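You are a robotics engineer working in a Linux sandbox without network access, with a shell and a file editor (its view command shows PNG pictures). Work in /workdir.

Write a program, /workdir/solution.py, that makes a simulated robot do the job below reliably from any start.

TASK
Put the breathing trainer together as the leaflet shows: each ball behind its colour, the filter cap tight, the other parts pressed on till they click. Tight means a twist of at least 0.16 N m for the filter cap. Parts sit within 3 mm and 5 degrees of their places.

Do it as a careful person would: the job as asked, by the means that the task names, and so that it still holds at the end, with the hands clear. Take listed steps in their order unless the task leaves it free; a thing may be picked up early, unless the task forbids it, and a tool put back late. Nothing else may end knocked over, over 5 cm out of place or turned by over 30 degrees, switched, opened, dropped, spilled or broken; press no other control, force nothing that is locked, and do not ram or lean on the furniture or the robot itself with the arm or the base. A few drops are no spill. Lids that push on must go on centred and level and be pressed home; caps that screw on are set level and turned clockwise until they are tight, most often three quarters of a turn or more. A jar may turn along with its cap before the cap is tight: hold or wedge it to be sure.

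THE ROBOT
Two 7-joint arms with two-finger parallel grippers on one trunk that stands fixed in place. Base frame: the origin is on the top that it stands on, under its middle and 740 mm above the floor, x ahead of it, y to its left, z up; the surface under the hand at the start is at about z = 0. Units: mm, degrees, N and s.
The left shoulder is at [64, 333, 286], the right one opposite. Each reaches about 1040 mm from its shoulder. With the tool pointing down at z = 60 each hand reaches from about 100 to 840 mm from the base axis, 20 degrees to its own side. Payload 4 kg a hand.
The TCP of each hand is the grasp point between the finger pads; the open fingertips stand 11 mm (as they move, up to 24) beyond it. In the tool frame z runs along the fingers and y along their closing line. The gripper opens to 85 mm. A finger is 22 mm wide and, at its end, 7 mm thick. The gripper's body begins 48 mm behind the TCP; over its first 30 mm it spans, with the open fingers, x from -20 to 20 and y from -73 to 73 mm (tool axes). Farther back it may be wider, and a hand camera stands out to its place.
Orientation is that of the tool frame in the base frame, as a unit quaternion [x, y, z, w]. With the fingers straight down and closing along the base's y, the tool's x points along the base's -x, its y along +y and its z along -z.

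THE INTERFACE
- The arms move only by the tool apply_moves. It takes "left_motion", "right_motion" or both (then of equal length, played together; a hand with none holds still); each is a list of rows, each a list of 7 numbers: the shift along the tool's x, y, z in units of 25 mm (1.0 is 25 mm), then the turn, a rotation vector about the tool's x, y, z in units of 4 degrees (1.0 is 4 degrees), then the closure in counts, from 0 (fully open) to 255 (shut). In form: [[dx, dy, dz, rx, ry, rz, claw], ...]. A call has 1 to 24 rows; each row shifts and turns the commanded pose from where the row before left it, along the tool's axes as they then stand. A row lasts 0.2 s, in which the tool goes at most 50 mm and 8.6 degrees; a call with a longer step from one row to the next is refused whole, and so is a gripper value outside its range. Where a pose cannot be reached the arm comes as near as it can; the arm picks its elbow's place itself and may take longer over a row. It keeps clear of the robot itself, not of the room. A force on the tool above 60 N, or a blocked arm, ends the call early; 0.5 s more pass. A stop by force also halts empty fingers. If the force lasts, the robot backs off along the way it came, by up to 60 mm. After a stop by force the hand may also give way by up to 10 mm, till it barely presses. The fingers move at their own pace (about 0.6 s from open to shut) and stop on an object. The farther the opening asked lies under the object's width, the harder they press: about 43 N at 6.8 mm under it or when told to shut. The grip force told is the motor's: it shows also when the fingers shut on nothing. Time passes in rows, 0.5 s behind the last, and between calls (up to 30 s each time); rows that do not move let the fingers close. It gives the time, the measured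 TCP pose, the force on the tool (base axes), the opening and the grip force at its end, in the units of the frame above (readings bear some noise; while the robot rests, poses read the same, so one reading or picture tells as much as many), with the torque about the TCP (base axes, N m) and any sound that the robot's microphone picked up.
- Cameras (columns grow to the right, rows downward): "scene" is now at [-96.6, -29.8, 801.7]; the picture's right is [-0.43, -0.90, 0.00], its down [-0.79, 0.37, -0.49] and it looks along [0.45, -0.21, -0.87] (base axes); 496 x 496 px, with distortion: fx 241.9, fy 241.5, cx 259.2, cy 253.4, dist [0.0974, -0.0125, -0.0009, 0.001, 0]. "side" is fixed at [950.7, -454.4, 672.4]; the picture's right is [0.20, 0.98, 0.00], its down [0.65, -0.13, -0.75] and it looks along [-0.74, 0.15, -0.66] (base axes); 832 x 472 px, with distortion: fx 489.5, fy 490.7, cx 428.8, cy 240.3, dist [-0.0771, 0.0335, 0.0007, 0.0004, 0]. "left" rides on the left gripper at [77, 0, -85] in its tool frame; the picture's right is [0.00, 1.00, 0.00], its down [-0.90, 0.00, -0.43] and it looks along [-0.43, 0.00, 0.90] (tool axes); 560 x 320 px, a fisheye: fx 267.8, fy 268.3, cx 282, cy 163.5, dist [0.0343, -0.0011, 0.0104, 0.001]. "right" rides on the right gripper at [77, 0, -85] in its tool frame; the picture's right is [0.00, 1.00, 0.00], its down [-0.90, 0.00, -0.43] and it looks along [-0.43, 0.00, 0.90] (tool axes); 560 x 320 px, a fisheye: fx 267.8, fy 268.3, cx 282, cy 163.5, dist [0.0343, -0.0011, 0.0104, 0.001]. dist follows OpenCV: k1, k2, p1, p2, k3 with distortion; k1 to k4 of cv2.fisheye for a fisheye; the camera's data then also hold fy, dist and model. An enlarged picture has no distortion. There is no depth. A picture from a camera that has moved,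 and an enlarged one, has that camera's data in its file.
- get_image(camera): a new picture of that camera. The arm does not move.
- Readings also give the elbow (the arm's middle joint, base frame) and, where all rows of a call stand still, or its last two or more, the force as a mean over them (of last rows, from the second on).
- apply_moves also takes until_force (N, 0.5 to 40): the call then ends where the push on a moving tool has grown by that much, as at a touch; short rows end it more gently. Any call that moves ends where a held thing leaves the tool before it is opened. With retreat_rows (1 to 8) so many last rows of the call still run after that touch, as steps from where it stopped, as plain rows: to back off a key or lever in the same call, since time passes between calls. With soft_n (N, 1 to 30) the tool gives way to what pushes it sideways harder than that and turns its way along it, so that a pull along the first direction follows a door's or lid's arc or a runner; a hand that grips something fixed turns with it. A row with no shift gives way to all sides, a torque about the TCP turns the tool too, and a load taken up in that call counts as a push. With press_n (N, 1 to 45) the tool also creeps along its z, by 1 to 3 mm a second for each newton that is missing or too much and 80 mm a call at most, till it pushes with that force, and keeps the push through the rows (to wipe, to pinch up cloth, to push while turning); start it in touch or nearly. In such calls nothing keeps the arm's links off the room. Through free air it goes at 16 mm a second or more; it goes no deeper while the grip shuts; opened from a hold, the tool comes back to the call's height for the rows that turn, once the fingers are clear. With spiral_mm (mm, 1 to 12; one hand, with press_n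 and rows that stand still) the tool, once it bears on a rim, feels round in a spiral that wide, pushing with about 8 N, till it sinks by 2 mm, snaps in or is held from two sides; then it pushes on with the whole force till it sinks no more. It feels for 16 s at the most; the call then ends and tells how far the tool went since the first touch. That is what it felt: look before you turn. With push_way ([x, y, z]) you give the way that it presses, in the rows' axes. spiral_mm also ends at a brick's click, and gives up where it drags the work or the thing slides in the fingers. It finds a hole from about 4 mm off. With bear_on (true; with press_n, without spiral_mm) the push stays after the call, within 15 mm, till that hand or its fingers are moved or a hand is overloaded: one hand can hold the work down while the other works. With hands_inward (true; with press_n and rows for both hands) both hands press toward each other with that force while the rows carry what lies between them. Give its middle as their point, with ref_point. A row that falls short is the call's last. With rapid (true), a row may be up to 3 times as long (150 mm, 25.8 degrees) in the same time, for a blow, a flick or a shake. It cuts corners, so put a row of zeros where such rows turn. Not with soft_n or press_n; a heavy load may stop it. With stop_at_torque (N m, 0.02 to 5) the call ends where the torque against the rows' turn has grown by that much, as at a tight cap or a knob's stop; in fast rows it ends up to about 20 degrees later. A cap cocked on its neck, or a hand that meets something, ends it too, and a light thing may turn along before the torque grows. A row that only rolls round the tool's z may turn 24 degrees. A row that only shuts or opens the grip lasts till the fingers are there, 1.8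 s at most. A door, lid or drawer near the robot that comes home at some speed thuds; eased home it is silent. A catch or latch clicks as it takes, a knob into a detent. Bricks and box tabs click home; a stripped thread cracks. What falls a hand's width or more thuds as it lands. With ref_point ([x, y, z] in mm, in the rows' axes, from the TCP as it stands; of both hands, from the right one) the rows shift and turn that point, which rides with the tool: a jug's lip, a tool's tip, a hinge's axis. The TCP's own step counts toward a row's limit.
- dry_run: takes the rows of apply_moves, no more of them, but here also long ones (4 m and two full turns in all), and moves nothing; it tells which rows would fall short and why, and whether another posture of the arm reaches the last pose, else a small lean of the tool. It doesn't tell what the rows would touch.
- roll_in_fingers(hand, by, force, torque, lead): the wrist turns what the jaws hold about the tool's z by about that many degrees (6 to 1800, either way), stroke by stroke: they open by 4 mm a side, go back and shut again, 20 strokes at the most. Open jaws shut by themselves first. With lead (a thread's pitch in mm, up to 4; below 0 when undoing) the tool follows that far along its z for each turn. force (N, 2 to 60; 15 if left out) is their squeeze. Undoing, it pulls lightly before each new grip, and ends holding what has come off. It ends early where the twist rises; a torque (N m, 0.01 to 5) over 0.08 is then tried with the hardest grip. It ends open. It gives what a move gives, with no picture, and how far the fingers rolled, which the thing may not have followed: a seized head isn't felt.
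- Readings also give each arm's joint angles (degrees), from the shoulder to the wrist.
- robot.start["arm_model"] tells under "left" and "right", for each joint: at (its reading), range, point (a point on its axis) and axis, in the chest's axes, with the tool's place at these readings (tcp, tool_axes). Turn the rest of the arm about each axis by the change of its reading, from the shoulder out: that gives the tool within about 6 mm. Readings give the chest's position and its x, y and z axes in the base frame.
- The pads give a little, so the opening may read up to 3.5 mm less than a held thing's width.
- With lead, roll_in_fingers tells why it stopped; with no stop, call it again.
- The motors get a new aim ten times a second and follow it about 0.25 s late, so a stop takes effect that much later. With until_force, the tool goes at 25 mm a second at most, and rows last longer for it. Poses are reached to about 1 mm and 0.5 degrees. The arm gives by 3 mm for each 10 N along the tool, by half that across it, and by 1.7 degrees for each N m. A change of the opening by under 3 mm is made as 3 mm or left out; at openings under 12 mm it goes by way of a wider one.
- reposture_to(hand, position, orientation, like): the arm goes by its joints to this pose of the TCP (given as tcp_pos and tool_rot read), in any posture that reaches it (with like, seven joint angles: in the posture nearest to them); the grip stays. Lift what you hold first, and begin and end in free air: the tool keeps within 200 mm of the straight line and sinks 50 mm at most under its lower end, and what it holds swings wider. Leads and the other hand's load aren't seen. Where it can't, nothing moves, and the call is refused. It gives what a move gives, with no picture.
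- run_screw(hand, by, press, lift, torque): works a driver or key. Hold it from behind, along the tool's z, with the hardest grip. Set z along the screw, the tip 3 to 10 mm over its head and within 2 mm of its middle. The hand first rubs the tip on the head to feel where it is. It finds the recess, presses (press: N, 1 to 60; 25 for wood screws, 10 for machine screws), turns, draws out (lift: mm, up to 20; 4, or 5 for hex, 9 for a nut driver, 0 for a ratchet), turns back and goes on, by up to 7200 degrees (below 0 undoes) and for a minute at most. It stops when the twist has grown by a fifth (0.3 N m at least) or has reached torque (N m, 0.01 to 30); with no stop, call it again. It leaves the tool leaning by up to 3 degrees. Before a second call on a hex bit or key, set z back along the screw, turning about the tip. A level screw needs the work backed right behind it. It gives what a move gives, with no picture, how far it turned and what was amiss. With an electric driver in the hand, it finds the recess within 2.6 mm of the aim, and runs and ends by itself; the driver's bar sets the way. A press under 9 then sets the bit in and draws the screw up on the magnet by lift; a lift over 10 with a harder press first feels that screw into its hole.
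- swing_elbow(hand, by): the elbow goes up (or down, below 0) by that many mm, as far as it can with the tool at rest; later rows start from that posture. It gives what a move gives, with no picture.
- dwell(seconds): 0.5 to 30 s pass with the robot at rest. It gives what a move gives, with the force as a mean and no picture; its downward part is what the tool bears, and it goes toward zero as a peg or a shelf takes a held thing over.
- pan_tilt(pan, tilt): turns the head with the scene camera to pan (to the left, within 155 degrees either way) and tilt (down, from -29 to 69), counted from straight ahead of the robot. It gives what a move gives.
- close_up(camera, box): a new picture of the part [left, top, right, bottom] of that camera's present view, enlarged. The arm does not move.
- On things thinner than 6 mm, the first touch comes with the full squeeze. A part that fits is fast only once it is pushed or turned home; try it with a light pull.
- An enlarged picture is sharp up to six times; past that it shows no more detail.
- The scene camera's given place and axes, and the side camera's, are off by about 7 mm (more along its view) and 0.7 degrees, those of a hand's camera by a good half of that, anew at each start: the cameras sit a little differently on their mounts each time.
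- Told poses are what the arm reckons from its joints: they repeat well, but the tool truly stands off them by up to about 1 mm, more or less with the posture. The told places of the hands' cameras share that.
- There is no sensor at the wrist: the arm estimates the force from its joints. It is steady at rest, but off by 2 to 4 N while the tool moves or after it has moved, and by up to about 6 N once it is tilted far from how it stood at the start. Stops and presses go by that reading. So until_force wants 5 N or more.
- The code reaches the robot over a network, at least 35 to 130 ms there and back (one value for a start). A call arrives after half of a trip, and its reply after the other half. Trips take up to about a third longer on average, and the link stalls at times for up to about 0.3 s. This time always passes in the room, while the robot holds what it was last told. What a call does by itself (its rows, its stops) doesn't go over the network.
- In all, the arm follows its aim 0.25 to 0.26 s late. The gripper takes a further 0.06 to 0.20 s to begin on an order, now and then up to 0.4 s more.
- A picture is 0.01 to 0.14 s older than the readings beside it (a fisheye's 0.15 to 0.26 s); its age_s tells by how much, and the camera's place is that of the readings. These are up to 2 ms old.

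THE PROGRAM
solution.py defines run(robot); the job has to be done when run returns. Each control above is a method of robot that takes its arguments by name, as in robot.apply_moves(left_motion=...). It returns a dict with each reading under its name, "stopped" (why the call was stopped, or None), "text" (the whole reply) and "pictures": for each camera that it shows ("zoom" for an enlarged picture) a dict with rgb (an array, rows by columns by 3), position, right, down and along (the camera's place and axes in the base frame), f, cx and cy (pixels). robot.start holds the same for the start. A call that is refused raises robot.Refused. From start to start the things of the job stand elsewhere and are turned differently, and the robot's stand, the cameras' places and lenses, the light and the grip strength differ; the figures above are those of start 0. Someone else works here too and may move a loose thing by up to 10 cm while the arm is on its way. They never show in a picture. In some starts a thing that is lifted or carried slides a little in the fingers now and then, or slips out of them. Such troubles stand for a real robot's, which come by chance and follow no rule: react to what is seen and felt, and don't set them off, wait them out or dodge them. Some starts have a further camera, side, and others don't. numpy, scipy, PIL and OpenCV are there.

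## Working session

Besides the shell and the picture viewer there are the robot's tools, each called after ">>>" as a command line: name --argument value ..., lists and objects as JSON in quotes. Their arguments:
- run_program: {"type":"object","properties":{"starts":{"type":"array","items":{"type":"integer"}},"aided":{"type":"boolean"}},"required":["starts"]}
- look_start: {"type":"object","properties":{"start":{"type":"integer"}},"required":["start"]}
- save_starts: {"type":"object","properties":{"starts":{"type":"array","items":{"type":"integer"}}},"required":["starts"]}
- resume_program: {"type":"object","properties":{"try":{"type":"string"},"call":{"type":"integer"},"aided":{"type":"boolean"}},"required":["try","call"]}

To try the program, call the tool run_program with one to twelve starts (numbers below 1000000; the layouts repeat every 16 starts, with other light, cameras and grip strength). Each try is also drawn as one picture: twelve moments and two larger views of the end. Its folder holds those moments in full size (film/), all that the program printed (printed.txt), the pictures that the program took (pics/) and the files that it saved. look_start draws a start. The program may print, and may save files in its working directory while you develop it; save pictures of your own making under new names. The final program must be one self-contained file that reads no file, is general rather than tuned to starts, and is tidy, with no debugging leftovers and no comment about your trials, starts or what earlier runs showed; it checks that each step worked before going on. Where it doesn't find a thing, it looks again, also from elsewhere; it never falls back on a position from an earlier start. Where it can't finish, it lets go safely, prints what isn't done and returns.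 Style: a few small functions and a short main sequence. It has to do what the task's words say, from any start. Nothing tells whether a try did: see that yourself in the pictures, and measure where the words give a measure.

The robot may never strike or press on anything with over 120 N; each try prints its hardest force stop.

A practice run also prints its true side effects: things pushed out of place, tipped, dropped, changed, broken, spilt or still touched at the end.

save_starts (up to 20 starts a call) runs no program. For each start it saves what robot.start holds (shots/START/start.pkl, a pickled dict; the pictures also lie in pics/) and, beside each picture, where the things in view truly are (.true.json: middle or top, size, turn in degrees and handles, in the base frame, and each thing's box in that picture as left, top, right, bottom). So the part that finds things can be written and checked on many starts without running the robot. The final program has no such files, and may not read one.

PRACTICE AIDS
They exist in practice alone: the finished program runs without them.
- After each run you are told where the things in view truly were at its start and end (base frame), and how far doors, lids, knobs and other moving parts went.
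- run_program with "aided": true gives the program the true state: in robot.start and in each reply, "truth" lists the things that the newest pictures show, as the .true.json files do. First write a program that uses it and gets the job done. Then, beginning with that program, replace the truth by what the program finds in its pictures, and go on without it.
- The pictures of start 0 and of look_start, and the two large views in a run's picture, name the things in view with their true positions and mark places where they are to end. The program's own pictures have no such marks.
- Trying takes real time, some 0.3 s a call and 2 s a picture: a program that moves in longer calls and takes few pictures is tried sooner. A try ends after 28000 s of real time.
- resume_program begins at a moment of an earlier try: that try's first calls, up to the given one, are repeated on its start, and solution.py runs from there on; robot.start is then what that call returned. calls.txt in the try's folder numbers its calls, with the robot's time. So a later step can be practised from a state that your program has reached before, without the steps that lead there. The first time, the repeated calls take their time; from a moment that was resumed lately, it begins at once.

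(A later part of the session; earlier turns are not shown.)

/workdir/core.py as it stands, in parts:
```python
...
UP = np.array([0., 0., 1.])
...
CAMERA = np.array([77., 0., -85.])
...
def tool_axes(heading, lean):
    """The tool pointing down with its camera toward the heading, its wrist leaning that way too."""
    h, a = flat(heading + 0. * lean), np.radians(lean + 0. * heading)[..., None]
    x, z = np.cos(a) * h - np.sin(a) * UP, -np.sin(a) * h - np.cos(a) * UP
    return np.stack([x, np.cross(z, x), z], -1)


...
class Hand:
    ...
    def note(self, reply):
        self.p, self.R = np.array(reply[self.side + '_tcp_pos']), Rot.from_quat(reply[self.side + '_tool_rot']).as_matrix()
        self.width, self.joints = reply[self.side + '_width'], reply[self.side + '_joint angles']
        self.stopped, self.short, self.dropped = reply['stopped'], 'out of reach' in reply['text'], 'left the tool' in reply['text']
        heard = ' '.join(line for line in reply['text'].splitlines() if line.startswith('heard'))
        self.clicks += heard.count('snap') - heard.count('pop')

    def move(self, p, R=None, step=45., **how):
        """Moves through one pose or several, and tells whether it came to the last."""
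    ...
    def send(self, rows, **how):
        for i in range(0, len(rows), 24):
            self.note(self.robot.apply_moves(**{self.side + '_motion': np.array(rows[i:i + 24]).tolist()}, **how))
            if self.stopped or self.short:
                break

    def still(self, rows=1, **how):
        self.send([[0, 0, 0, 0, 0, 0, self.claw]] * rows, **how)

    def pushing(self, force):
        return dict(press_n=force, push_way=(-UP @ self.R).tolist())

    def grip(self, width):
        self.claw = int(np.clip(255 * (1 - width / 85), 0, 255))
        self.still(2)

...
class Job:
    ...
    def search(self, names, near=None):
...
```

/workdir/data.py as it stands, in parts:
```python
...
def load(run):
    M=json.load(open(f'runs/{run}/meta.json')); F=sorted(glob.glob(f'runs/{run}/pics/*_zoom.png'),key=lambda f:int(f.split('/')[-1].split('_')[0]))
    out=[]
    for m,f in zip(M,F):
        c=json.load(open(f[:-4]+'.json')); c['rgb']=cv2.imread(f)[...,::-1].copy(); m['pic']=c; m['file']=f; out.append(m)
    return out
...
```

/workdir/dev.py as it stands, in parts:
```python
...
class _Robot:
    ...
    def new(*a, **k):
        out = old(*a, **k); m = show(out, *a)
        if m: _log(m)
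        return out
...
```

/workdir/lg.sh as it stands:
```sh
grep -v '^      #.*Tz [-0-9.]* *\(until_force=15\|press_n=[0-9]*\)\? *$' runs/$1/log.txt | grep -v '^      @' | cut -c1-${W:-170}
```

```bash
cd /workdir && sed -n '408,430p' runs/020_start42/calls.txt | cut -c1-260; ls runs/020_start42 runs/020_start42/film
```

```text
408 740.0 s close_up
409 741.1 s apply_moves
410 744.3 s apply_moves
411 745.6 s apply_moves
412 747.0 s apply_moves
413 748.3 s apply_moves
414 749.7 s apply_moves
415 751.8 s apply_moves
416 752.5 s apply_moves
417 753.9 s apply_moves
418 757.5 s apply_moves
419 758.5 s apply_moves
420 760.2 s apply_moves
421 761.6 s apply_moves
422 762.9 s apply_moves
423 764.3 s apply_moves
424 765.6 s apply_moves
425 766.8 s apply_moves
426 767.6 s apply_moves
427 768.6 s apply_moves
428 769.6 s apply_moves
429 770.5 s apply_moves
430 772.3 s apply_moves
runs/020_start42:
calls.txt
film
film.png
log.txt
meta.json
pics
printed.txt
solution.py

runs/020_start42/film:
00_0s.png
01_40s.png
02_78s.png
03_124s.png
04_160s.png
05_200s.png
06_249s.png
07_316s.png
08_395s.png
09_523s.png
10_648s.png
11_794s.png
```

View /workdir/runs/020_start42/film.png

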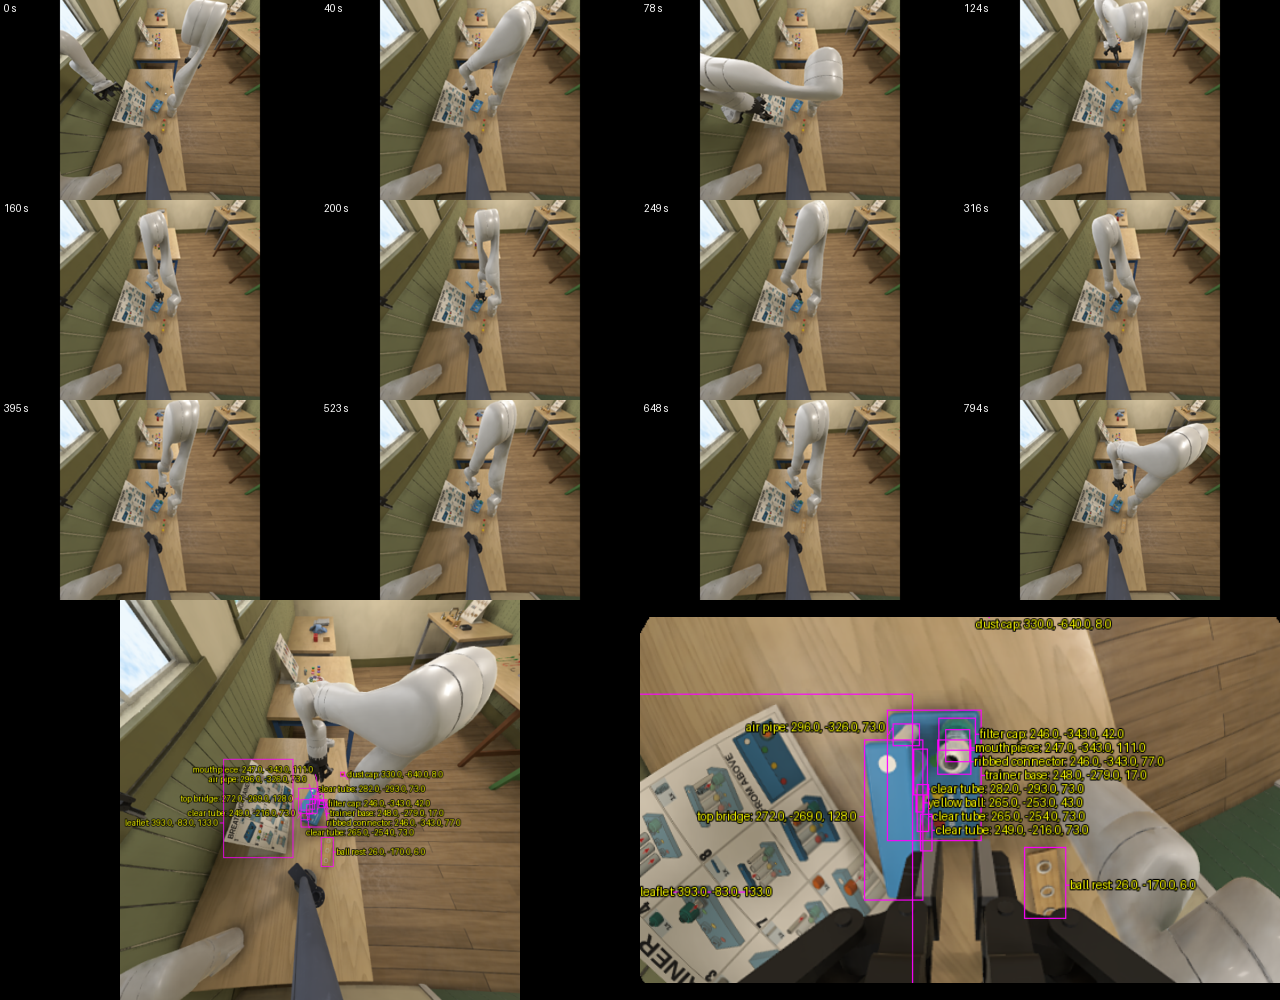

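```bash
cd /workdir && cat > exp4.py <<'E'


def run(robot):
    np.set_printoptions(precision=1, suppress=True)
    h = Hand(robot, 'right')
    def say(tag):
        r = robot.dwell(seconds=.5); h.note(r)
        print(tag, h.p, 'F', r['right_ft_force'], 'clicks', h.clicks)
    class R_:
        def apply_moves(s, **a):
            r = robot.apply_moves(**a)
            print('   ', np.array(r['right_tcp_pos']), r['right_ft_force'], r['stopped'], [l[:100] for l in r['text'].splitlines() if l.startswith('heard')])
            return r
    h.robot = R_()
    R = tool_axes(-68, 0)
    h.grip(0)
    h.move(np.array([245.5, -343, 180.]), R)
    h.move(np.array([245.5, -343, 158.]), R)
    for f in (15, 30, 45, 45):
        h.still(6, **h.pushing(f))
    say('after press')
    if not h.clicks:
        z = h.p[2]
        h.move(h.p - UP * 3, step=1); say('3mm')
        h.send([[0, 0, 1 / 25, 0, 0, 0, h.claw]] * 3); say('3 more')
        for i in range(8):
            h.send([[0, 0, 1 / 25, 0, 0, 0, h.claw]] * 2)
            if h.clicks or h.stopped: break
    h.move(h.p + UP * 45)
    print('clicks', h.clicks)
E
cat core.py exp4.py > solution.py
```

```text
(no output)
```

>>> resume_program --try "020_start42" --call 416 --aided true

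```text
start 42: the program ran to its end; ended at 778 s after 21 calls; force stops 1, the hardest at 60 N; side effects: none; picture: runs/021_start42/film.png
truly, at the start (base frame, mm): trainer base middle [250.0, -280.0, 17.0], turned -71.0 degrees; red ball middle [56.0, -211.0, 22.0], turned 37.0 degrees; yellow ball middle [-4.0, -131.0, 22.0], turned 37.0 degrees; green ball middle [26.0, -171.0, 22.0], turned 37.0 degrees; air filter middle [294.0, -486.0, 12.0], turned 24.0 degrees; clear tube middle [194.0, -101.0, 53.0], turned -29.0 degrees; clear tube middle [147.0, -164.0, 53.0], turned -62.0 degrees; clear tube middle [120.0, 11.0, 53.0], turned -74.0 degrees; air pipe middle [384.0, -357.0, 53.0], turned -69.0 degrees; top bridge middle [587.0, -443.0, 11.0], turned -5.0 degrees; filter cap middle [440.0, -460.0, 22.0], turned 57.0 degrees; ribbed connector middle [454.0, -382.0, 25.0], turned -39.0 degrees; mouthpiece middle [226.0, -532.0, 17.0], turned -45.0 degrees; dust cap middle [330.0, -640.0, 8.0], turned -44.0 degrees; leaflet middle [393.0, -83.0, 133.0], turned -44.0 degrees
truly, at the end (base frame, mm): trainer base middle [247.0, -280.0, 17.0], turned -67.0 degrees; red ball middle [248.0, -217.0, 43.0], turned 19.0 degrees; yellow ball middle [265.0, -253.0, 43.0], turned -159.0 degrees; green ball middle [282.0, -293.0, 43.0], turned -159.0 degrees; air filter middle [245.0, -343.0, 35.0], turned 56.0 degrees; clear tube middle [265.0, -255.0, 73.0], turned -135.0 degrees; clear tube middle [248.0, -216.0, 73.0], turned -96.0 degrees; clear tube middle [281.0, -293.0, 73.0], turned -132.0 degrees; air pipe middle [295.0, -327.0, 73.0], turned -141.0 degrees; top bridge middle [271.0, -269.0, 128.0], turned -67.0 degrees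; filter cap middle [245.0, -344.0, 42.0], turned 91.0 degrees; ribbed connector middle [245.0, -344.0, 77.0], turned -7.0 degrees; mouthpiece middle [247.0, -343.0, 111.0], turned 30.0 degrees; dust cap middle [330.0, -640.0, 8.0], turned -44.0 degrees; leaflet middle [393.0, -83.0, 133.0], turned -44.0 degrees; ball rest middle [26.0, -170.0, 6.0], turned -54.0 degrees
    [ 244.2 -342.2  169.9] [0.6, 0.7, -1.4] None []
    [ 245.7 -342.7  180.1] [0.6, -0.4, -0.1] None []
    [ 245.4 -343.6  158.3] [1.0, 0.1, 0.1] None []
    [ 246.  -343.5  153.4] [-2.0, -1.4, 15.8] None []
    [ 246.4 -343.5  153.1] [-4.7, -1.4, 30.1] None []
    [ 246.6 -344.1  152.7] [-6.1, -0.8, 44.3] None []
    [ 246.9 -344.1  152.7] [-6.3, -2.2, 44.8] None []
after press [ 247.  -344.   152.6] F [-6.3, -1.8, 44.5] clicks 0
    [ 247.1 -344.1  152.4] [-7.0, -0.9, 53.5] None []
3mm [ 247.1 -344.   152.3] F [-6.9, -0.5, 53.0] clicks 0
    [ 247.9 -343.8  153. ] [-0.3, 0.3, 4.2] stopped in row 3 (right hand): the force on the tool passed its limit at 60 N (the readings are from after the stop); the commanded pose is now the measured one []
3 more [ 247.9 -343.8  153. ] F [-0.3, 0.3, 4.2] clicks 0
    [ 248.  -344.1  152.8] [-1.3, 1.8, 10.7] None []
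    [ 248.1 -344.1  152.7] [-2.6, 1.2, 17.0] None []
    [ 248.3 -343.9  152.6] [-2.6, 0.0, 22.7] None []
    [ 248.3 -344.   152.5] [-3.0, -0.2, 25.7] None []
    [ 248.4 -344.1  152.3] [-4.1, -0.2, 31.8] None []
    [ 248.5 -344.2  152.1] [-5.3, -0.2, 37.8] None []
    [ 248.7 -344.3  152. ] [-6.2, -0.4, 43.2] None []
    [ 248.9 -344.4  151.9] [-7.4, -0.2, 49.5] None []
    [ 246.9 -343.6  180.8] [0.6, -1.0, -1.4] None []
clicks 0
```

```bash
cd /workdir && cat > exp4.py <<'E'


def run(robot):
    np.set_printoptions(precision=1, suppress=True)
    h = Hand(robot, 'right')
    r = robot.close_up(camera='right', box=[200, 100, 360, 300])
    for t in r['truth']:
        if t['name'] in ('mouthpiece', 'ribbed connector', 'filter cap', 'trainer base'): print(t)
    R = tool_axes(22, 35)
    at = np.array([246, -343, 100.])
    for R in (tool_axes(-40, 35), tool_axes(-100, 35)):
        h.move(h.p + UP * 40)
        h.move(at - R @ [-.1, 0, .99] * 200 - R @ CAMERA, R)
        h.still(2)
        r = robot.close_up(camera='right', box=[220, 160, 345, 300])
E
cat core.py exp4.py > solution.py
```

```text
(no output)
```

>>> resume_program --try "020_start42" --call 416 --aided true

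```text
start 42: the program ran to its end; ended at 761 s after 9 calls; force stops 0; side effects: none; picture: runs/022_start42/film.png
truly, at the start (base frame, mm): trainer base middle [250.0, -280.0, 17.0], turned -71.0 degrees; red ball middle [56.0, -211.0, 22.0], turned 37.0 degrees; yellow ball middle [-4.0, -131.0, 22.0], turned 37.0 degrees; green ball middle [26.0, -171.0, 22.0], turned 37.0 degrees; air filter middle [294.0, -486.0, 12.0], turned 24.0 degrees; clear tube middle [194.0, -101.0, 53.0], turned -29.0 degrees; clear tube middle [147.0, -164.0, 53.0], turned -62.0 degrees; clear tube middle [120.0, 11.0, 53.0], turned -74.0 degrees; air pipe middle [384.0, -357.0, 53.0], turned -69.0 degrees; top bridge middle [587.0, -443.0, 11.0], turned -5.0 degrees; filter cap middle [440.0, -460.0, 22.0], turned 57.0 degrees; ribbed connector middle [454.0, -382.0, 25.0], turned -39.0 degrees; mouthpiece middle [226.0, -532.0, 17.0], turned -45.0 degrees; dust cap middle [330.0, -640.0, 8.0], turned -44.0 degrees; leaflet middle [393.0, -83.0, 133.0], turned -44.0 degrees
truly, at the end (base frame, mm): trainer base middle [245.0, -280.0, 17.0], turned -67.0 degrees; red ball middle [247.0, -217.0, 43.0], turned 18.0 degrees; yellow ball middle [264.0, -254.0, 43.0], turned -159.0 degrees; green ball middle [280.0, -293.0, 43.0], turned -160.0 degrees; clear tube middle [263.0, -255.0, 73.0], turned -136.0 degrees; clear tube middle [247.0, -216.0, 73.0], turned -96.0 degrees; clear tube middle [279.0, -294.0, 73.0], turned -132.0 degrees; air pipe middle [293.0, -327.0, 73.0], turned -142.0 degrees; top bridge middle [269.0, -270.0, 128.0], turned -68.0 degrees; filter cap middle [243.0, -344.0, 42.0], turned 90.0 degrees; ribbed connector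 middle [243.0, -344.0, 77.0], turned -7.0 degrees; mouthpiece middle [245.0, -343.0, 112.0], turned 30.0 degrees; dust cap middle [330.0, -640.0, 8.0], turned -44.0 degrees; leaflet middle [393.0, -83.0, 133.0], turned -44.0 degrees; ball rest middle [26.0, -170.0, 6.0], turned -54.0 degrees
{'name': 'trainer base', 'centre': [245.0, -280.0, 17.0], 'size': [166.0, 106.0, 34.0], 'yaw': -67.0, 'tilt': 0, 'foot_top_z': [0.0, 34.0]}
{'name': 'filter cap', 'centre': [243.0, -344.0, 42.0], 'size': [39.0, 39.0, 44.0], 'yaw': 90.0, 'tilt': 0, 'foot_top_z': [20.0, 64.0]}
{'name': 'ribbed connector', 'centre': [243.0, -344.0, 77.0], 'size': [23.0, 23.0, 50.0], 'yaw': -7.0, 'tilt': 0, 'foot_top_z': [52.0, 102.0]}
{'name': 'mouthpiece', 'centre': [245.0, -343.0, 112.0], 'size': [28.0, 28.0, 34.0], 'yaw': 30.0, 'tilt': 9, 'foot_top_z': [92.0, 132.0]}
```

```bash
cd /workdir && ls runs/022_start42/pics | tail; python - <<'E'
from PIL import Image
import glob
f=sorted(glob.glob('/workdir/runs/022_start42/pics/*zoom*.png'))[-3:]
ims=[Image.open(x).convert('RGB') for x in f]
ims=[i.resize((int(i.width*500/i.height),500)) for i in ims]
m=Image.new('RGB',(sum(i.width for i in ims),500));x=0
for i in ims: m.paste(i,(x,0));x+=i.width
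m.save('/tmp/m.png')
E
```

```text
463_zoom.json
463_zoom.png
467_zoom.json
467_zoom.png
471_zoom.json
471_zoom.png
```

View /tmp/m.png

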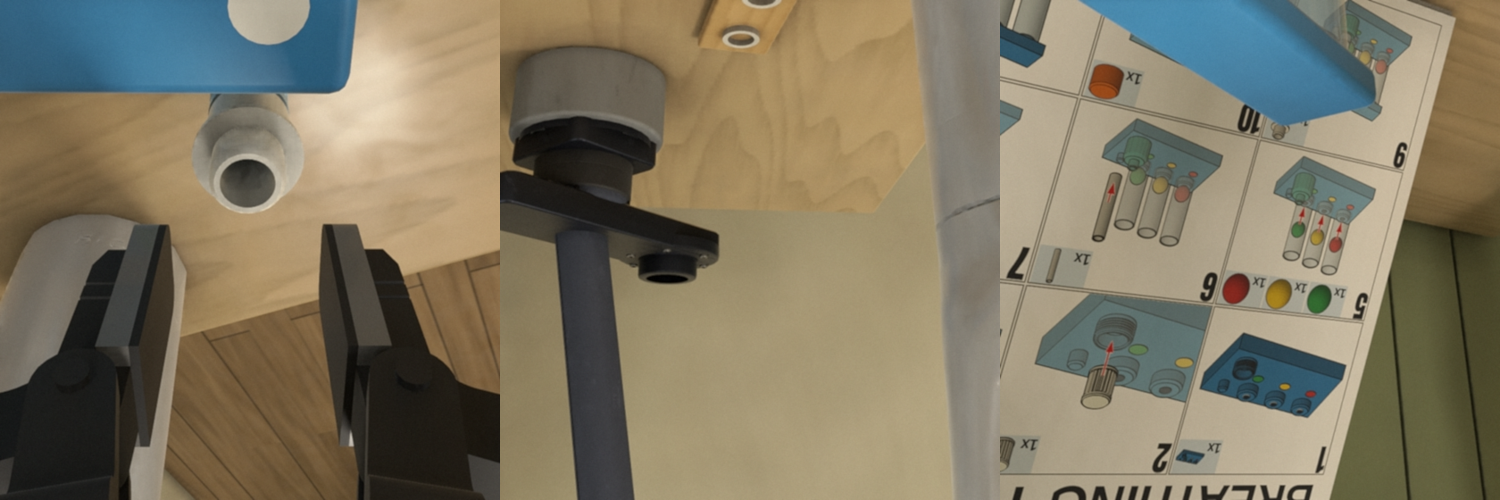

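```bash
cd /workdir && for d in runs/020_* runs/017_*; do echo "$d $(awk '/== mouthpiece/,/== dust/' $d/log.txt | grep -a 'plan\|aim' | cut -c1-60 | tr '\n' ' ')"; awk '/== mouthpiece/,/== dust/' $d/log.txt | grep -a 'press_n' | python -c "
import sys,re
o=[];p0=None
for l in sys.stdin:
    m=re.search(r'\[([^]]*)\] w (\S+)',l); p=[float(x) for x in m[1].split()]; p0=p0 or p
    o.append('%s:(%.1f %.1f %.1f)%s'%(re.search(r'press_n=(\d+)',l)[1],p[0]-p0[0],p[1]-p0[1],p[2]-p0[2],'*' if 'snap' in l else ''))
print('     ',*o[:8])"; done
```

```text
runs/020_start25   plan mouthpiece H-100 L0 -> H76 L0 cost 0.0   aim [ 331.7 -342.3  139.9] 
      12:(0.0 0.0 0.0) 18:(0.5 0.0 -0.9) 26:(0.4 0.0 -5.5)*
runs/020_start31   plan mouthpiece H-30 L5 -> H77 L5 cost 0.0   aim [ 361.4 -337.8  141. ] 
      12:(0.0 0.0 0.0) 18:(0.2 0.1 -1.4) 26:(0.0 -0.2 -5.4)*
runs/020_start36   plan mouthpiece H-80 L35 -> H-67 L35 cost 0.7   aim [169.7 296.9 141.9] 
      12:(0.0 0.0 0.0) 18:(-0.5 0.2 -1.4) 26:(-0.5 -0.2 -5.8)*
runs/020_start40   plan mouthpiece H-40 L5 -> H-90 L5 cost 0.2   aim [ 339.1 -361.4  141.3] 
      12:(0.0 0.0 0.0) 18:(0.3 -0.3 -0.8) 26:(1.0 -0.9 -1.7) 35:(0.7 -1.4 -8.0)*
runs/020_start41   plan mouthpiece H-100 L0 -> H76 L0 cost 0.0   aim [ 338.1 -342.   140.1] 
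      12:(0.0 0.0 0.0) 18:(0.3 0.0 -1.8) 26:(0.2 0.2 -4.6)*
runs/020_start42   plan mouthpiece H-50 L10 -> H22 L10 cost 0.0   aim [ 244.2 -341.9  141.8] 
      12:(0.0 0.0 0.0) 18:(0.7 0.2 -1.7) 26:(1.6 0.8 -3.4) 35:(2.7 1.5 -6.9) 45:(3.1 1.4 -8.2) 15:(-3.5 -0.8 4.8) 30:(-3.1 -0.9 4.6) 40:(-2.8 -1.0 4.4)
runs/020_start43   plan mouthpiece H-40 L5 -> H40 L5 cost 0.1   aim [ 354.3 -421.7  141.5] 
      12:(0.0 0.0 0.0) 18:(-0.2 0.1 -1.9) 26:(0.0 0.1 -2.7) 35:(0.1 0.1 -3.6) 45:(0.0 0.0 -9.7)*
runs/020_start44   plan mouthpiece H-40 L5 -> H64 L5 cost 0.2   aim [ 310.5 -362.6  141.2] 
      12:(0.0 0.0 0.0) 18:(0.2 -0.1 -1.2) 26:(0.7 0.0 -2.4) 35:(0.8 0.6 -8.3)*
runs/020_start45   plan mouthpiece H-40 L10 -> H22 L10 cost 0.0   aim [ 236.8 -357.7  142.5] 
      12:(0.0 0.0 0.0) 18:(-0.1 0.0 -0.9) 26:(0.5 0.0 -4.0) 35:(0.6 0.3 -8.0)*
runs/020_start46   plan mouthpiece H-40 L5 -> H33 L5 cost 0.2   aim [ 308.2 -376.1  141.2] 
      12:(0.0 0.0 0.0) 18:(0.0 -0.2 -0.4) 26:(-0.1 -0.3 -1.5) 35:(0.2 -0.2 -5.9)*
runs/020_start49   plan mouthpiece H-50 L15 -> H64 L15 cost 0.2   aim [ 322.3 -365.1  142.1] 
      12:(0.0 0.0 0.0) 18:(0.2 0.2 -1.1) 26:(0.2 0.2 -5.4)*
runs/020_start52   plan mouthpiece H-80 L30 -> H-65 L30 cost 3.9   aim [170.2 285.2 142.3] 
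      12:(0.0 0.0 0.0) 18:(0.8 -1.3 -1.1) 26:(0.6 -1.3 -5.6)*
runs/017_start19   plan mouthpiece H60 L0 -> H64 L0 cost 0.0   aim [ 374.2 -343.1  140.4] 
      12:(0.0 0.0 0.0) 18:(0.2 -0.1 -1.2) 26:(0.9 0.1 -2.7) 35:(0.7 0.3 -8.4)*
runs/017_start21   plan mouthpiece H-30 L0 -> H49 L0 cost 0.1   aim [ 302.4 -423.4  141.1] 
      12:(0.0 0.0 0.0) 18:(0.2 0.0 -0.4) 26:(0.3 0.5 -1.4) 35:(0.6 0.5 -5.8)*
runs/017_start24   plan mouthpiece H-40 L5 -> H-87 L5 cost 0.2   aim [ 342.4 -361.5  141.1] 
      12:(0.0 0.0 0.0) 18:(0.0 -0.3 -0.7) 26:(1.1 -0.2 -2.2) 35:(0.6 -0.8 -8.5)*
runs/017_start25 
     
runs/017_start26   plan mouthpiece H-50 L5 -> H15 L5 cost 0.1   plan mouthpiece H-50 L5 -> H15 L5 cost 0.1   plan mouthpiece H30 L10 -> H25 L10 cost 0.4   aim [ 247.4 -343.4  141.7] 
      12:(0.0 0.0 0.0) 18:(0.4 0.0 -1.3) 26:(0.6 -0.5 -2.2) 35:(1.2 -0.9 -6.6)*
runs/017_start27   plan mouthpiece H-40 L5 -> H45 L5 cost 0.1   aim [ 353.8 -422.7  141.1] 
      12:(0.0 0.0 0.0) 18:(0.5 0.2 -0.4) 26:(0.6 0.4 -1.3) 35:(0.7 0.1 -7.8)*
runs/017_start28   plan mouthpiece H-40 L5 -> H67 L5 cost 0.2   aim [ 312.7 -358.7  142.2] 
      12:(0.0 0.0 0.0) 18:(-0.1 0.1 -1.2) 26:(0.1 0.1 -2.3) 35:(1.1 0.4 -5.8) 45:(0.6 0.6 -10.0)*
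runs/017_start29   plan mouthpiece H-40 L10 -> H21 L10 cost 0.0   aim [ 238.6 -352.9  142.3] 
      12:(0.0 0.0 0.0) 18:(0.0 0.2 -0.9) 26:(0.2 0.1 -5.4)*
runs/017_start30   plan mouthpiece H-40 L5 -> H38 L5 cost 0.2   aim [ 309.3 -371.7  141.4] 
      12:(0.0 0.0 0.0) 18:(0.0 0.2 -1.4) 26:(0.0 0.2 -5.5)*
runs/017_start31 
     
runs/017_start36 
     
runs/017_start39   plan mouthpiece H-10 L0 -> H53 L0 cost 0.1   aim [ 295.7 -349.2  140.1] 
      12:(0.0 0.0 0.0) 18:(0.1 -0.1 -0.9) 26:(-0.1 -0.2 -2.1) 35:(0.1 -0.1 -6.5)*
```

```bash
cd /workdir && awk '/== connector/,/== mouthpiece/' runs/020_start52/log.txt | cut -c1-200; grep -a -B1 -A2 "TRAVEL MISS" runs/020_start52/log.txt | cut -c1-220 | head -70
```

```text
== connector #403 cpu 66
  plan connector H-10 L25 -> H-55 L25 cost 0.1
      @ [102. 126. 119.] H-10 L25 J[ 51  20  -2 134 -22  47 -25]
    #407 conf connector 0.91 q0.85 [ 95.  128.1   0. ] 0.0 err[0.  0.1 0. ] tilt0
      #408 t794.8 [101.5 126.8  48.4] w 38.8 0.0 F [ 0.6 -1.8  0.8] Tz -0.05 until_force=15
    #410 conf connector 0.89 q0.78 [ 94.3 128.4   0. ] 0.0 err[-0.7  0.4  0. ] tilt0
      @ [168. 300. 143.] H-55 L25 J[ 39  10   3 141   9  53  12]
    inhand8 connector q0.54 fwd -0.5 side 0.1 z 0.7 pitch -0.8 err[-0.3  0.3  0.3] tilt0
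    inhand2 connector q0.53 fwd -0.1 side 0.1 z 0.1 pitch 0.3 err[-0.8  1.  -0.4] tilt0
    #415 conf base 0.80 q0.57 [228.9 305.2   0.2] -155.2 err[-0.1 -0.8  0.2] tilt0
  aim [168.6 300.5 100.8]
      #417 t807.2 [168.5 300.8 110.6] w 22.8 37.8 F [-0.7  0.4 11.7] Tz -0.03 press_n=12
    inhand8 connector q0.52 fwd 4.8 side -0.4 z -0.2 pitch -2.5 err[-2.2  4.6  0.1] tilt3
    inhand2 connector q0.51 fwd 0.3 side -0.3 z 0.6 pitch -0.5 err[-0.3  1.5  0.9] tilt3
    #420 conf base 0.82 q0.58 [229.9 304.1   0.3] -154.6 err[-0.1  0.1  0.3] tilt0
  aim [169.7 298.2 100.2]
      #422 t829.6 [166.8 293.8 104.7] w 22.8 37.6 F [ 1.   1.8 14.6] Tz 0.2 spiral_mm=4 press_n=16 the left tool went since the first touch: [-1.5, -5.0, -6.0]
      #423 t831.0 [166.7 293.6 104.6] w 22.8 37.7 F [-2.3 -0.8 16. ] Tz -0.07 press_n=18
      #424 t832.5 [166.7 293.6 103.9] w 22.8 37.4 F [-0.6  2.1 24.1] Tz -0.02 press_n=26
      #425 t833.9 [166.9 293.8 103. ] w 22.8 37.6 F [-2.8  0.4 31.6] Tz 0.03 press_n=35
      #426 t835.4 [167.  293.5 102.7] w 22.8 38.1 F [-6.3  3.4 45.8] Tz -0.48 press_n=45
      @ [164. 305. 133.] H-15 L18 J[-46  48 -97 143  38  67 -68]
      #432 t846.4 [164.8 304.3 128.7] w 0.0 34.1 F [ 0.5  0.8 12.9] Tz -0.01 press_n=15 heard: snap
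  PRESS_TOP
== mouthpiece #433 cpu 67
      #122 t287.7 [169.6 300.   59.2] w 38.5 37.0 F [ 4.5 -1.4 19.3] Tz 0.2 press_n=20 stop_at_torque=0.3
  TRAVEL MISS [167.9 298.7 140. ] [172.1 312.9  99.2] H44 L32 J[ 40  18  -8 138  15  56   7]
  UNTWIST
      @ [172. 313.  99.] H44 L32 J[-10  25  16 142 -21  47   2]
--
      #136 t318.5 [169. 300.  58.] w 38.8 42.5 F [ 3.1  0.9 21.1] Tz 0.09 press_n=20 stop_at_torque=0.3
  TRAVEL MISS [167.6 298.8 140.4] [172.1 312.4  98.5] H44 L32 J[ 44  17  -3 139  14  56  10]
  UNTWIST
      @ [173. 312.  99.] H44 L32 J[-11  25  15 142 -21  47   2]
--
      #150 t349.1 [169.  299.7  57.2] w 38.8 38.0 F [ 2.4 -1.2 17.3] Tz 0.07 press_n=20 stop_at_torque=0.3
  TRAVEL MISS [168.9 299.5 139.6] [171.6 312.4  98.1] H44 L32 J[ 44  17  -4 139  14  55   9]
  UNTWIST
      @ [172. 312.  99.] H44 L32 J[-11  25  16 142 -21  47   2]
--
      #164 t380.1 [168.4 299.6  56.6] w 38.5 37.4 F [ 3.3  0.9 19. ] Tz 0.2 press_n=20 stop_at_torque=0.3
  TRAVEL MISS [167.8 299.6 139.6] [171.4 312.6  97.3] H44 L32 J[ 45  17  -3 139  14  56   9]
  UNTWIST
      @ [171. 312.  97.] H44 L32 J[-10  26  16 142 -22  46   3]
--
      #178 t410.2 [167.9 299.9  56. ] w 38.5 37.7 F [ 3.5 -1.2 20.9] Tz 0.12 press_n=20 stop_at_torque=0.3
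  TRAVEL MISS [167.3 297.7 139.5] [170.6 313.   96.7] H44 L32 J[ 45  17  -3 139  14  56   9]
  UNTWIST
      @ [171. 312.  96.] H44 L32 J[-10  26  16 142 -22  46   3]
--
      #192 t441.8 [167.6 299.6  55.8] w 38.8 42.6 F [ 3.6 -1.2 19.2] Tz 0.04 press_n=20 stop_at_torque=0.3
  TRAVEL MISS [166.2 298.  140.1] [170.4 312.4  96.2] H44 L32 J[ 45  18  -3 139  14  56   9]
  UNTWIST
      @ [171. 312.  96.] H44 L32 J[-10  26  17 142 -22  46   4]
--
      #206 t472.9 [166.9 299.4  54.7] w 38.5 37.5 F [ 4.6  0.3 18.8] Tz 0.11 press_n=20 stop_at_torque=0.3
  TRAVEL MISS [166.2 297.7 139.7] [169.9 312.6  95.5] H44 L32 J[ 47  17  -1 139  13  56  10]
  UNTWIST
      @ [170. 313.  96.] H44 L32 J[-10  26  17 143 -22  46   4]
--
      #220 t503.4 [166.8 299.8  54.7] w 38.5 37.2 F [ 4.1 -2.2 19.7] Tz 0.26 press_n=20 stop_at_torque=0.3
  TRAVEL MISS [165.1 298.7 139.8] [169.6 312.9  94.8] H44 L32 J[ 48  17   0 139  13  55  10]
  UNTWIST
      @ [170. 313.  94.] H44 L32 J[-11  26  16 143 -22  46   4]
--
      #234 t534.3 [166.5 300.3  53.9] w 38.8 37.8 F [ 2.3 -0.4 18.9] Tz 0.21 press_n=20 stop_at_torque=0.3
  TRAVEL MISS [164.8 299.1 139.5] [169.4 312.7  94.2] H44 L32 J[ 46  17  -2 139  14  55   9]
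  UNTWIST
      @ [170. 313.  94.] H44 L32 J[-11  26  15 143 -22  45   3]
```

```bash
cd /workdir && for s in 25 31 36 42 45 46; do echo "--- $s"; grep -a -B1 -A2 "TRAVEL MISS\|^==" runs/020_start$s/log.txt | grep -a "TRAVEL MISS\|^==\|reach\|stopped" | cut -c1-230 | awk '/^==/{h=$0;next}{if(h)print h;h="";print}'; done; sh lg.sh 020_start49 | grep -a -B6 -A12 "  take "
```

```text
--- 25
== filter cap #65 cpu 58
  TRAVEL MISS [ 334.5 -339.2   90.9] [ 333.7 -340.3   95.9] H158 L0 J[ 49  35  74 137 -52  45 -99]
      #138 t330.0 [ 332.4 -342.    51.2] w 38.9 48.3 F [-0.4 -2.   0.7] Tz 0.18 press_n=20 stop_at_torque=0.3 stopped in row 3 (right hand): the torque grew by the amount asked; the commanded pose is now the measured one
--- 31
== filter cap #66 cpu 56
  TRAVEL MISS [ 358.3 -339.    90.7] [ 357.4 -338.5   95.6] H158 L0 J[  47   36   70  133  -50   46 -104]
      #137 t333.1 [ 360.1 -339.9   51.4] w 38.5 54.6 F [-1.2 -1.7  0.1] Tz -0.12 press_n=20 stop_at_torque=0.3 stopped in row 2 (right hand): the torque grew by the amount asked; the commanded pose is now the measured one
--- 36
== filter cap #63 cpu 57
  TRAVEL MISS [168.7 299.  140.1] [172.7 311.8  99.1] H44 L32 J[ 39  18  -9 138  15  56   7]
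  TRAVEL MISS [168.9 299.5 140.4] [171.7 311.7  98. ] H44 L32 J[ 54  17   9 139  12  55  14]
  TRAVEL MISS [168.  297.3 140.4] [171.5 311.3  96.6] H44 L32 J[ 57  17  11 139  11  55  15]
  TRAVEL MISS [167.7 299.2 139.4] [171.  311.5  96.2] H44 L32 J[ 47  17   0 139  13  55  10]
      #195 t414.7 [170.5 301.3  52.1] w 38.4 29.9 F [-1.1  0.7  1.2] Tz -0.02 press_n=20 stop_at_torque=0.3 stopped in row 2 (left hand): the torque grew by the amount asked; the commanded pose is now the measured one
--- 42
      #37 t101.5 [ 288.6 -574.8  376.7] w 85.3 0.1 F [-1.1  0.3  0.2] Tz -0.14 right hand out of reach, approached as far as the arm can: row 17 (row 17: joint 1 at its end (1 is at the shoulder); short by 19.0 mm and 4.0 degrees
  TRAVEL MISS [ 401.8 -326.5  375.8] [ 243.2 -607.3  376.2] H-60 L9 J[-130  -27  -97   81  -22  103   31]
== filter cap #70 cpu 52
  TRAVEL MISS [ 243.3 -348.5  140.2] [ 245.  -340.    99.2] H60 L16 J[-16   9  10 138 -17  46 -28]
  TRAVEL MISS [ 242.3 -348.6  140.1] [ 244.2 -340.6   98.7] H60 L16 J[-19   9   7 138 -17  46 -28]
  TRAVEL MISS [ 243.  -347.8  139.5] [ 243.6 -340.3   96.6] H60 L16 J[-34  10 -10 138 -14  45 -34]
  TRAVEL MISS [ 242.4 -348.4  139.7] [ 243.8 -340.8   96. ] H60 L16 J[-20   9   6 138 -16  46 -30]
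  TRAVEL MISS [ 240.8 -347.7  140. ] [ 243.5 -340.9   95.1] H60 L16 J[-27   9  -2 138 -15  46 -32]
  TRAVEL MISS [ 240.4 -348.7  140.7] [ 242.7 -340.4   94.5] H60 L16 J[-20   8   6 139 -17  46 -29]
      #192 t412.1 [ 244.3 -343.7   53.6] w 38.7 45.2 F [-0.2 -0.4  0.5] Tz -0.09 press_n=20 stop_at_torque=0.3 stopped in row 3 (right hand): the torque grew by the amount asked; the commanded pose is now the measured one
--- 45
== filter cap #62 cpu 60
  TRAVEL MISS [ 233.1 -360.7  139.8] [ 235.6 -354.6   96.7] H47 L16 J[-12   9  18 139 -16  47 -23]
  TRAVEL MISS [ 234.4 -362.2  140.3] [ 236.  -355.    95.4] H47 L16 J[-27   9   0 138 -13  47 -27]
  TRAVEL MISS [ 234.6 -362.   140.4] [ 236.5 -355.6   94.9] H47 L16 J[-23   9   6 138 -14  47 -26]
  TRAVEL MISS [ 233.5 -363.   140.5] [ 236.6 -355.7   94.1] H47 L16 J[-30   9  -2 138 -13  47 -27]
      #190 t390.2 [ 236.9 -358.9   54.1] w 38.8 44.6 F [-0.5 -1.3 -0.4] Tz 0.06 press_n=20 stop_at_torque=0.3 stopped in row 3 (right hand): the torque grew by the amount asked; the commanded pose is now the measured one
--- 46
== filter cap #85 cpu 58
  TRAVEL MISS [ 306.9 -372.6   90.4] [ 306.5 -373.4   95.6] H150 L0 J[  37   26   62  141  -44   34 -109]
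      #156 t379.0 [ 307.7 -375.9   49.3] w 37.8 53.8 F [ 1.8 -0.5 -1.3] Tz -0.08 press_n=20 stop_at_torque=0.3 stopped in row 2 (right hand): the torque grew by the amount asked; the commanded pose is now the measured one
  aim [ 318.6 -365.8   62.4]
== filter cap #66 cpu 59
  plan filter cap H-10 L5 -> H-3 L5 cost 0.0
    #70 conf filter cap 0.93 q0.64 [ 412.3 -419.1    0. ] 0.0 err[-0.7 -0.1  0. ] tilt0
    #73 conf filter cap -0.02 q0.09 [ 411.9 -426.6    0. ] 0.0 err[-60.1 -41.6   0. ] tilt0
    #73 cand filter cap 0.38 [ 472.4 -385.3    0. ] 0 err[ 0.4 -0.3  0. ] tilt0
  take filter cap lying False at [ 411.9 -426.6   22. ] H-10 L5 False
    #78 cand filter cap 0.78 [ 473.2 -385.4    0. ] 0 err[ 1.2 -0.4  0. ] tilt0
    #78 cand filter cap LYING 0.31 [ 465.2 -400.3   19.4] 151 err[ 3.9  3.8 -2.6] tilt0
  SEARCH ['filter cap']
  plan filter cap H110 L5 -> H-3 L5 cost 0.3
    #82 conf filter cap 0.92 q0.62 [ 472.4 -385.5    0. ] 0.0 err[ 0.4 -0.5  0. ] tilt0
    #85 conf filter cap 0.83 q0.65 [ 472.3 -386.3    0. ] 0.0 err[ 0.3 -1.3  0. ] tilt0
    inhand8 filter cap q0.58 fwd 0.6 side -0.2 z -0.3 pitch 0.0 err[-1.5  0.6  0.1] tilt0
    inhand2 filter cap q0.56 fwd 0.3 side -0.2 z -0.1 pitch 0.3 err[-1.3  0.6  0.3] tilt0
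    #90 conf base 0.94 q0.68 [ 284.8 -310.3   -0.1] -33.1 err[ 0.8  0.7 -0.1] tilt0
  aim [ 320.  -365.8   58.4]
  stroke H152 L0 span 320
    #99 conf base 0.97 q0.63 [ 285.2 -311.7    0.2] -33.2 err[0.2 0.3 0.2] tilt0
```

```bash
cd /workdir && cat > exp4.py <<'E'


def run(robot):
    np.set_printoptions(precision=1, suppress=True)
    h = Hand(robot, 'right')
    h.claw = int(255 * (1 - 10 / 85))
    class R_:
        def apply_moves(s, **a):
            r = robot.apply_moves(**a)
            t = {t['name']: t for t in robot.close_up(camera='right', box=[200, 100, 360, 300])['truth']}
            print('   ', a.get('press_n'), np.array(r['right_tcp_pos']), r['right_ft_force'], r['right_width'], [l[:100] for l in r['text'].splitlines() if l.startswith('heard')], [(t[n]['centre'], t[n]['tilt'], t[n]['foot_top_z']) for n in ('mouthpiece', 'ribbed connector') if n in t])
            return r
    h.robot = R_()
    h.still(1)
    h.still(14, **h.pushing(12))
    for f in (18, 26, 35, 45, 6):
        h.still(4, **h.pushing(f))
    h.grip(31)
    h.move(h.p + UP * 45)
    print('clicks', h.clicks)
E
cat core.py exp4.py > solution.py
```

```text
(no output)
```

>>> resume_program --try "020_start42" --call 409 --aided true

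```text
start 42: the program ran to its end; ended at 755 s after 18 calls; force stops 0; side effects: none; picture: runs/023_start42/film.png
truly, at the start (base frame, mm): trainer base middle [250.0, -280.0, 17.0], turned -71.0 degrees; red ball middle [56.0, -211.0, 22.0], turned 37.0 degrees; yellow ball middle [-4.0, -131.0, 22.0], turned 37.0 degrees; green ball middle [26.0, -171.0, 22.0], turned 37.0 degrees; air filter middle [294.0, -486.0, 12.0], turned 24.0 degrees; clear tube middle [194.0, -101.0, 53.0], turned -29.0 degrees; clear tube middle [147.0, -164.0, 53.0], turned -62.0 degrees; clear tube middle [120.0, 11.0, 53.0], turned -74.0 degrees; air pipe middle [384.0, -357.0, 53.0], turned -69.0 degrees; top bridge middle [587.0, -443.0, 11.0], turned -5.0 degrees; filter cap middle [440.0, -460.0, 22.0], turned 57.0 degrees; ribbed connector middle [454.0, -382.0, 25.0], turned -39.0 degrees; mouthpiece middle [226.0, -532.0, 17.0], turned -45.0 degrees; dust cap middle [330.0, -640.0, 8.0], turned -44.0 degrees; leaflet middle [393.0, -83.0, 133.0], turned -44.0 degrees
truly, at the end (base frame, mm): trainer base middle [246.0, -280.0, 17.0], turned -68.0 degrees; red ball middle [247.0, -217.0, 43.0], turned 18.0 degrees; yellow ball middle [264.0, -254.0, 43.0], turned -159.0 degrees; green ball middle [280.0, -293.0, 43.0], turned -160.0 degrees; air filter middle [243.0, -343.0, 35.0], turned 55.0 degrees; clear tube middle [264.0, -255.0, 73.0], turned -136.0 degrees; clear tube middle [248.0, -216.0, 73.0], turned -97.0 degrees; clear tube middle [279.0, -294.0, 73.0], turned -132.0 degrees; air pipe middle [293.0, -327.0, 73.0], turned -142.0 degrees; top bridge middle [270.0, -270.0, 128.0], turned -68.0 degrees; filter cap middle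 [242.0, -343.0, 42.0], turned 90.0 degrees; ribbed connector middle [242.0, -343.0, 77.0], turned -8.0 degrees; mouthpiece middle [245.0, -343.0, 112.0], turned 30.0 degrees; dust cap middle [330.0, -640.0, 8.0], turned -44.0 degrees; leaflet middle [393.0, -83.0, 133.0], turned -44.0 degrees; ball rest middle [26.0, -170.0, 6.0], turned -54.0 degrees
    None [ 244.2 -342.3  154.2] [0.7, 0.5, 0.8] 17.9 [] [([243.0, -343.0, 122.0], 0, [105.0, 140.0]), ([243.0, -343.0, 77.0], 0, [52.0, 102.0])]
    12 [ 245.2 -342.1  148.3] [-2.6, -0.3, 12.3] 17.9 [] [([243.0, -343.0, 116.0], 1, [99.0, 134.0]), ([243.0, -343.0, 77.0], 0, [52.0, 102.0])]
    18 [ 245.3 -342.1  146.8] [-1.6, 1.2, 16.8] 17.9 [] [([244.0, -343.0, 115.0], 1, [97.0, 132.0]), ([243.0, -343.0, 77.0], 0, [52.0, 102.0])]
    26 [ 246.9 -341.6  145.2] [0.2, 2.4, 24.4] 17.9 [] [([244.0, -343.0, 114.0], 5, [95.0, 132.0]), ([243.0, -343.0, 77.0], 0, [52.0, 102.0])]
    35 [ 247.9 -341.   141.6] [-0.1, 0.2, 32.0] 17.7 [] [([245.0, -342.0, 113.0], 8, [94.0, 132.0]), ([243.0, -343.0, 77.0], 0, [52.0, 102.0])]
    45 [ 248.3 -340.8  140.2] [-1.2, 2.5, 44.2] 17.7 [] [([245.0, -342.0, 112.0], 9, [92.0, 131.0]), ([243.0, -343.0, 77.0], 0, [52.0, 102.0])]
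    6 [ 247.6 -341.   140.5] [3.0, 1.5, 5.6] 17.7 [] [([245.0, -342.0, 112.0], 9, [92.0, 132.0]), ([243.0, -343.0, 77.0], 0, [52.0, 102.0])]
    None [ 247.5 -341.   140.4] [-1.0, 0.1, 0.1] 31.7 [] [([245.0, -343.0, 112.0], 9, [92.0, 132.0]), ([242.0, -343.0, 77.0], 0, [52.0, 102.0])]
    None [ 245.1 -341.7  184.2] [-0.1, 0.5, -1.8] 31.7 [] [([245.0, -343.0, 112.0], 9, [92.0, 132.0]), ([242.0, -343.0, 77.0], 0, [52.0, 102.0])]
clicks 0
```

```bash
cd /workdir && python - <<'E'
s=open('exp4.py').read()
s=s.replace("""    for f in (18, 26, 35, 45, 6):
        h.still(4, **h.pushing(f))
""","""    p0 = h.p
    for f in (18, 24, 30, 36, 41, 45, 45, 6):
        back = (p0 - h.p) * [1, 1, 0] @ h.R / 25
        h.send([[*back, 0, 0, 0, h.claw]] + [[0, 0, 0, 0, 0, 0, h.claw]] * 3, **h.pushing(f))
        if h.clicks: break
""")
open('exp4.py','w').write(s)
E
cat core.py exp4.py > solution.py
```

```text
(no output)
```

>>> resume_program --try "020_start42" --call 409 --aided true

```text
start 42: the program ran to its end; ended at 754 s after 16 calls; force stops 0; side effects: none; picture: runs/024_start42/film.png
truly, at the start (base frame, mm): trainer base middle [250.0, -280.0, 17.0], turned -71.0 degrees; red ball middle [56.0, -211.0, 22.0], turned 37.0 degrees; yellow ball middle [-4.0, -131.0, 22.0], turned 37.0 degrees; green ball middle [26.0, -171.0, 22.0], turned 37.0 degrees; air filter middle [294.0, -486.0, 12.0], turned 24.0 degrees; clear tube middle [194.0, -101.0, 53.0], turned -29.0 degrees; clear tube middle [147.0, -164.0, 53.0], turned -62.0 degrees; clear tube middle [120.0, 11.0, 53.0], turned -74.0 degrees; air pipe middle [384.0, -357.0, 53.0], turned -69.0 degrees; top bridge middle [587.0, -443.0, 11.0], turned -5.0 degrees; filter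 cap middle [440.0, -460.0, 22.0], turned 57.0 degrees; ribbed connector middle [454.0, -382.0, 25.0], turned -39.0 degrees; mouthpiece middle [226.0, -532.0, 17.0], turned -45.0 degrees; dust cap middle [330.0, -640.0, 8.0], turned -44.0 degrees; leaflet middle [393.0, -83.0, 133.0], turned -44.0 degrees
truly, at the end (base frame, mm): trainer base middle [245.0, -280.0, 17.0], turned -68.0 degrees; red ball middle [247.0, -217.0, 43.0], turned 18.0 degrees; yellow ball middle [263.0, -253.0, 43.0], turned -159.0 degrees; green ball middle [280.0, -293.0, 43.0], turned -160.0 degrees; clear tube middle [263.0, -255.0, 73.0], turned -136.0 degrees; clear tube middle [247.0, -216.0, 73.0], turned -96.0 degrees; clear tube middle [279.0, -294.0, 73.0], turned -132.0 degrees; air pipe middle [293.0, -327.0, 73.0], turned -142.0 degrees; top bridge middle [269.0, -270.0, 128.0], turned -68.0 degrees; filter cap middle [242.0, -343.0, 42.0], turned 90.0 degrees; ribbed connector middle [242.0, -343.0, 77.0], turned -8.0 degrees; mouthpiece middle [243.0, -343.0, 110.0], turned 29.0 degrees; dust cap middle [330.0, -640.0, 8.0], turned -44.0 degrees; leaflet middle [393.0, -83.0, 133.0], turned -44.0 degrees; ball rest middle [26.0, -170.0, 6.0], turned -54.0 degrees
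    None [ 244.2 -342.3  154.2] [0.7, 0.5, 0.8] 17.9 [] [([243.0, -343.0, 122.0], 0, [105.0, 140.0]), ([243.0, -343.0, 77.0], 0, [52.0, 102.0])]
    12 [ 245.1 -342.2  148.4] [-2.0, 0.0, 11.4] 17.9 [] [([243.0, -343.0, 116.0], 0, [99.0, 134.0]), ([243.0, -343.0, 77.0], 0, [52.0, 102.0])]
    18 [ 245.6 -341.9  146.9] [-1.5, 1.1, 17.0] 17.9 [] [([244.0, -343.0, 115.0], 2, [97.0, 133.0]), ([243.0, -343.0, 77.0], 0, [52.0, 102.0])]
    24 [ 246.4 -341.9  145.8] [-0.8, 2.0, 24.0] 17.9 [] [([244.0, -343.0, 114.0], 4, [96.0, 132.0]), ([243.0, -343.0, 77.0], 0, [52.0, 102.0])]
    30 [ 245.9 -342.   143.2] [0.4, 0.5, 25.7] 17.9 [] [([244.0, -343.0, 113.0], 4, [95.0, 132.0]), ([243.0, -343.0, 77.0], 0, [52.0, 102.0])]
    36 [ 245.5 -342.1  139.3] [-0.1, 1.5, 31.7] 17.7 ['heard: snap'] [([244.0, -343.0, 110.0], 3, [92.0, 128.0]), ([243.0, -343.0, 77.0], 0, [52.0, 102.0])]
    None [ 244.9 -342.3  139.3] [-0.3, 0.2, -0.6] 31.7 [] [([243.0, -343.0, 110.0], 2, [92.0, 128.0]), ([242.0, -343.0, 77.0], 0, [52.0, 102.0])]
    None [ 241.9 -343.1  173.2] [1.4, 0.3, -1.0] 31.7 [] [([243.0, -343.0, 110.0], 2, [92.0, 128.0]), ([242.0, -343.0, 77.0], 0, [52.0, 102.0])]
clicks 1
```

```bash
cd /workdir && python - <<'E'
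import json,glob
for d in sorted(glob.glob('runs/020_*')+glob.glob('runs/017_*')):
    m=json.load(open(d+'/meta.json'))
    if m[-1]['tag']!='dust cap': continue
    print(d[5:], [(t['name'].split()[-1][:5],t['tilt']) for t in m[-1]['truth'] if 'ball' not in t['name'] and t['name']!='leaflet' and t['tilt']])
E
```

```text
017_start19 [('mouth', 1)]
017_start21 []
017_start24 [('mouth', 2)]
017_start26 [('mouth', 2), ('cap', 1)]
017_start27 [('mouth', 1)]
017_start28 [('mouth', 2)]
017_start29 []
017_start30 []
017_start39 [('conne', 1), ('mouth', 1)]
020_start25 []
020_start31 [('cap', 1)]
020_start36 [('mouth', 2)]
020_start40 [('mouth', 3)]
020_start41 [('mouth', 1)]
020_start43 []
020_start44 [('mouth', 2)]
020_start45 []
020_start46 []
020_start49 []
020_start52 [('mouth', 1), ('cap', 1)]
```

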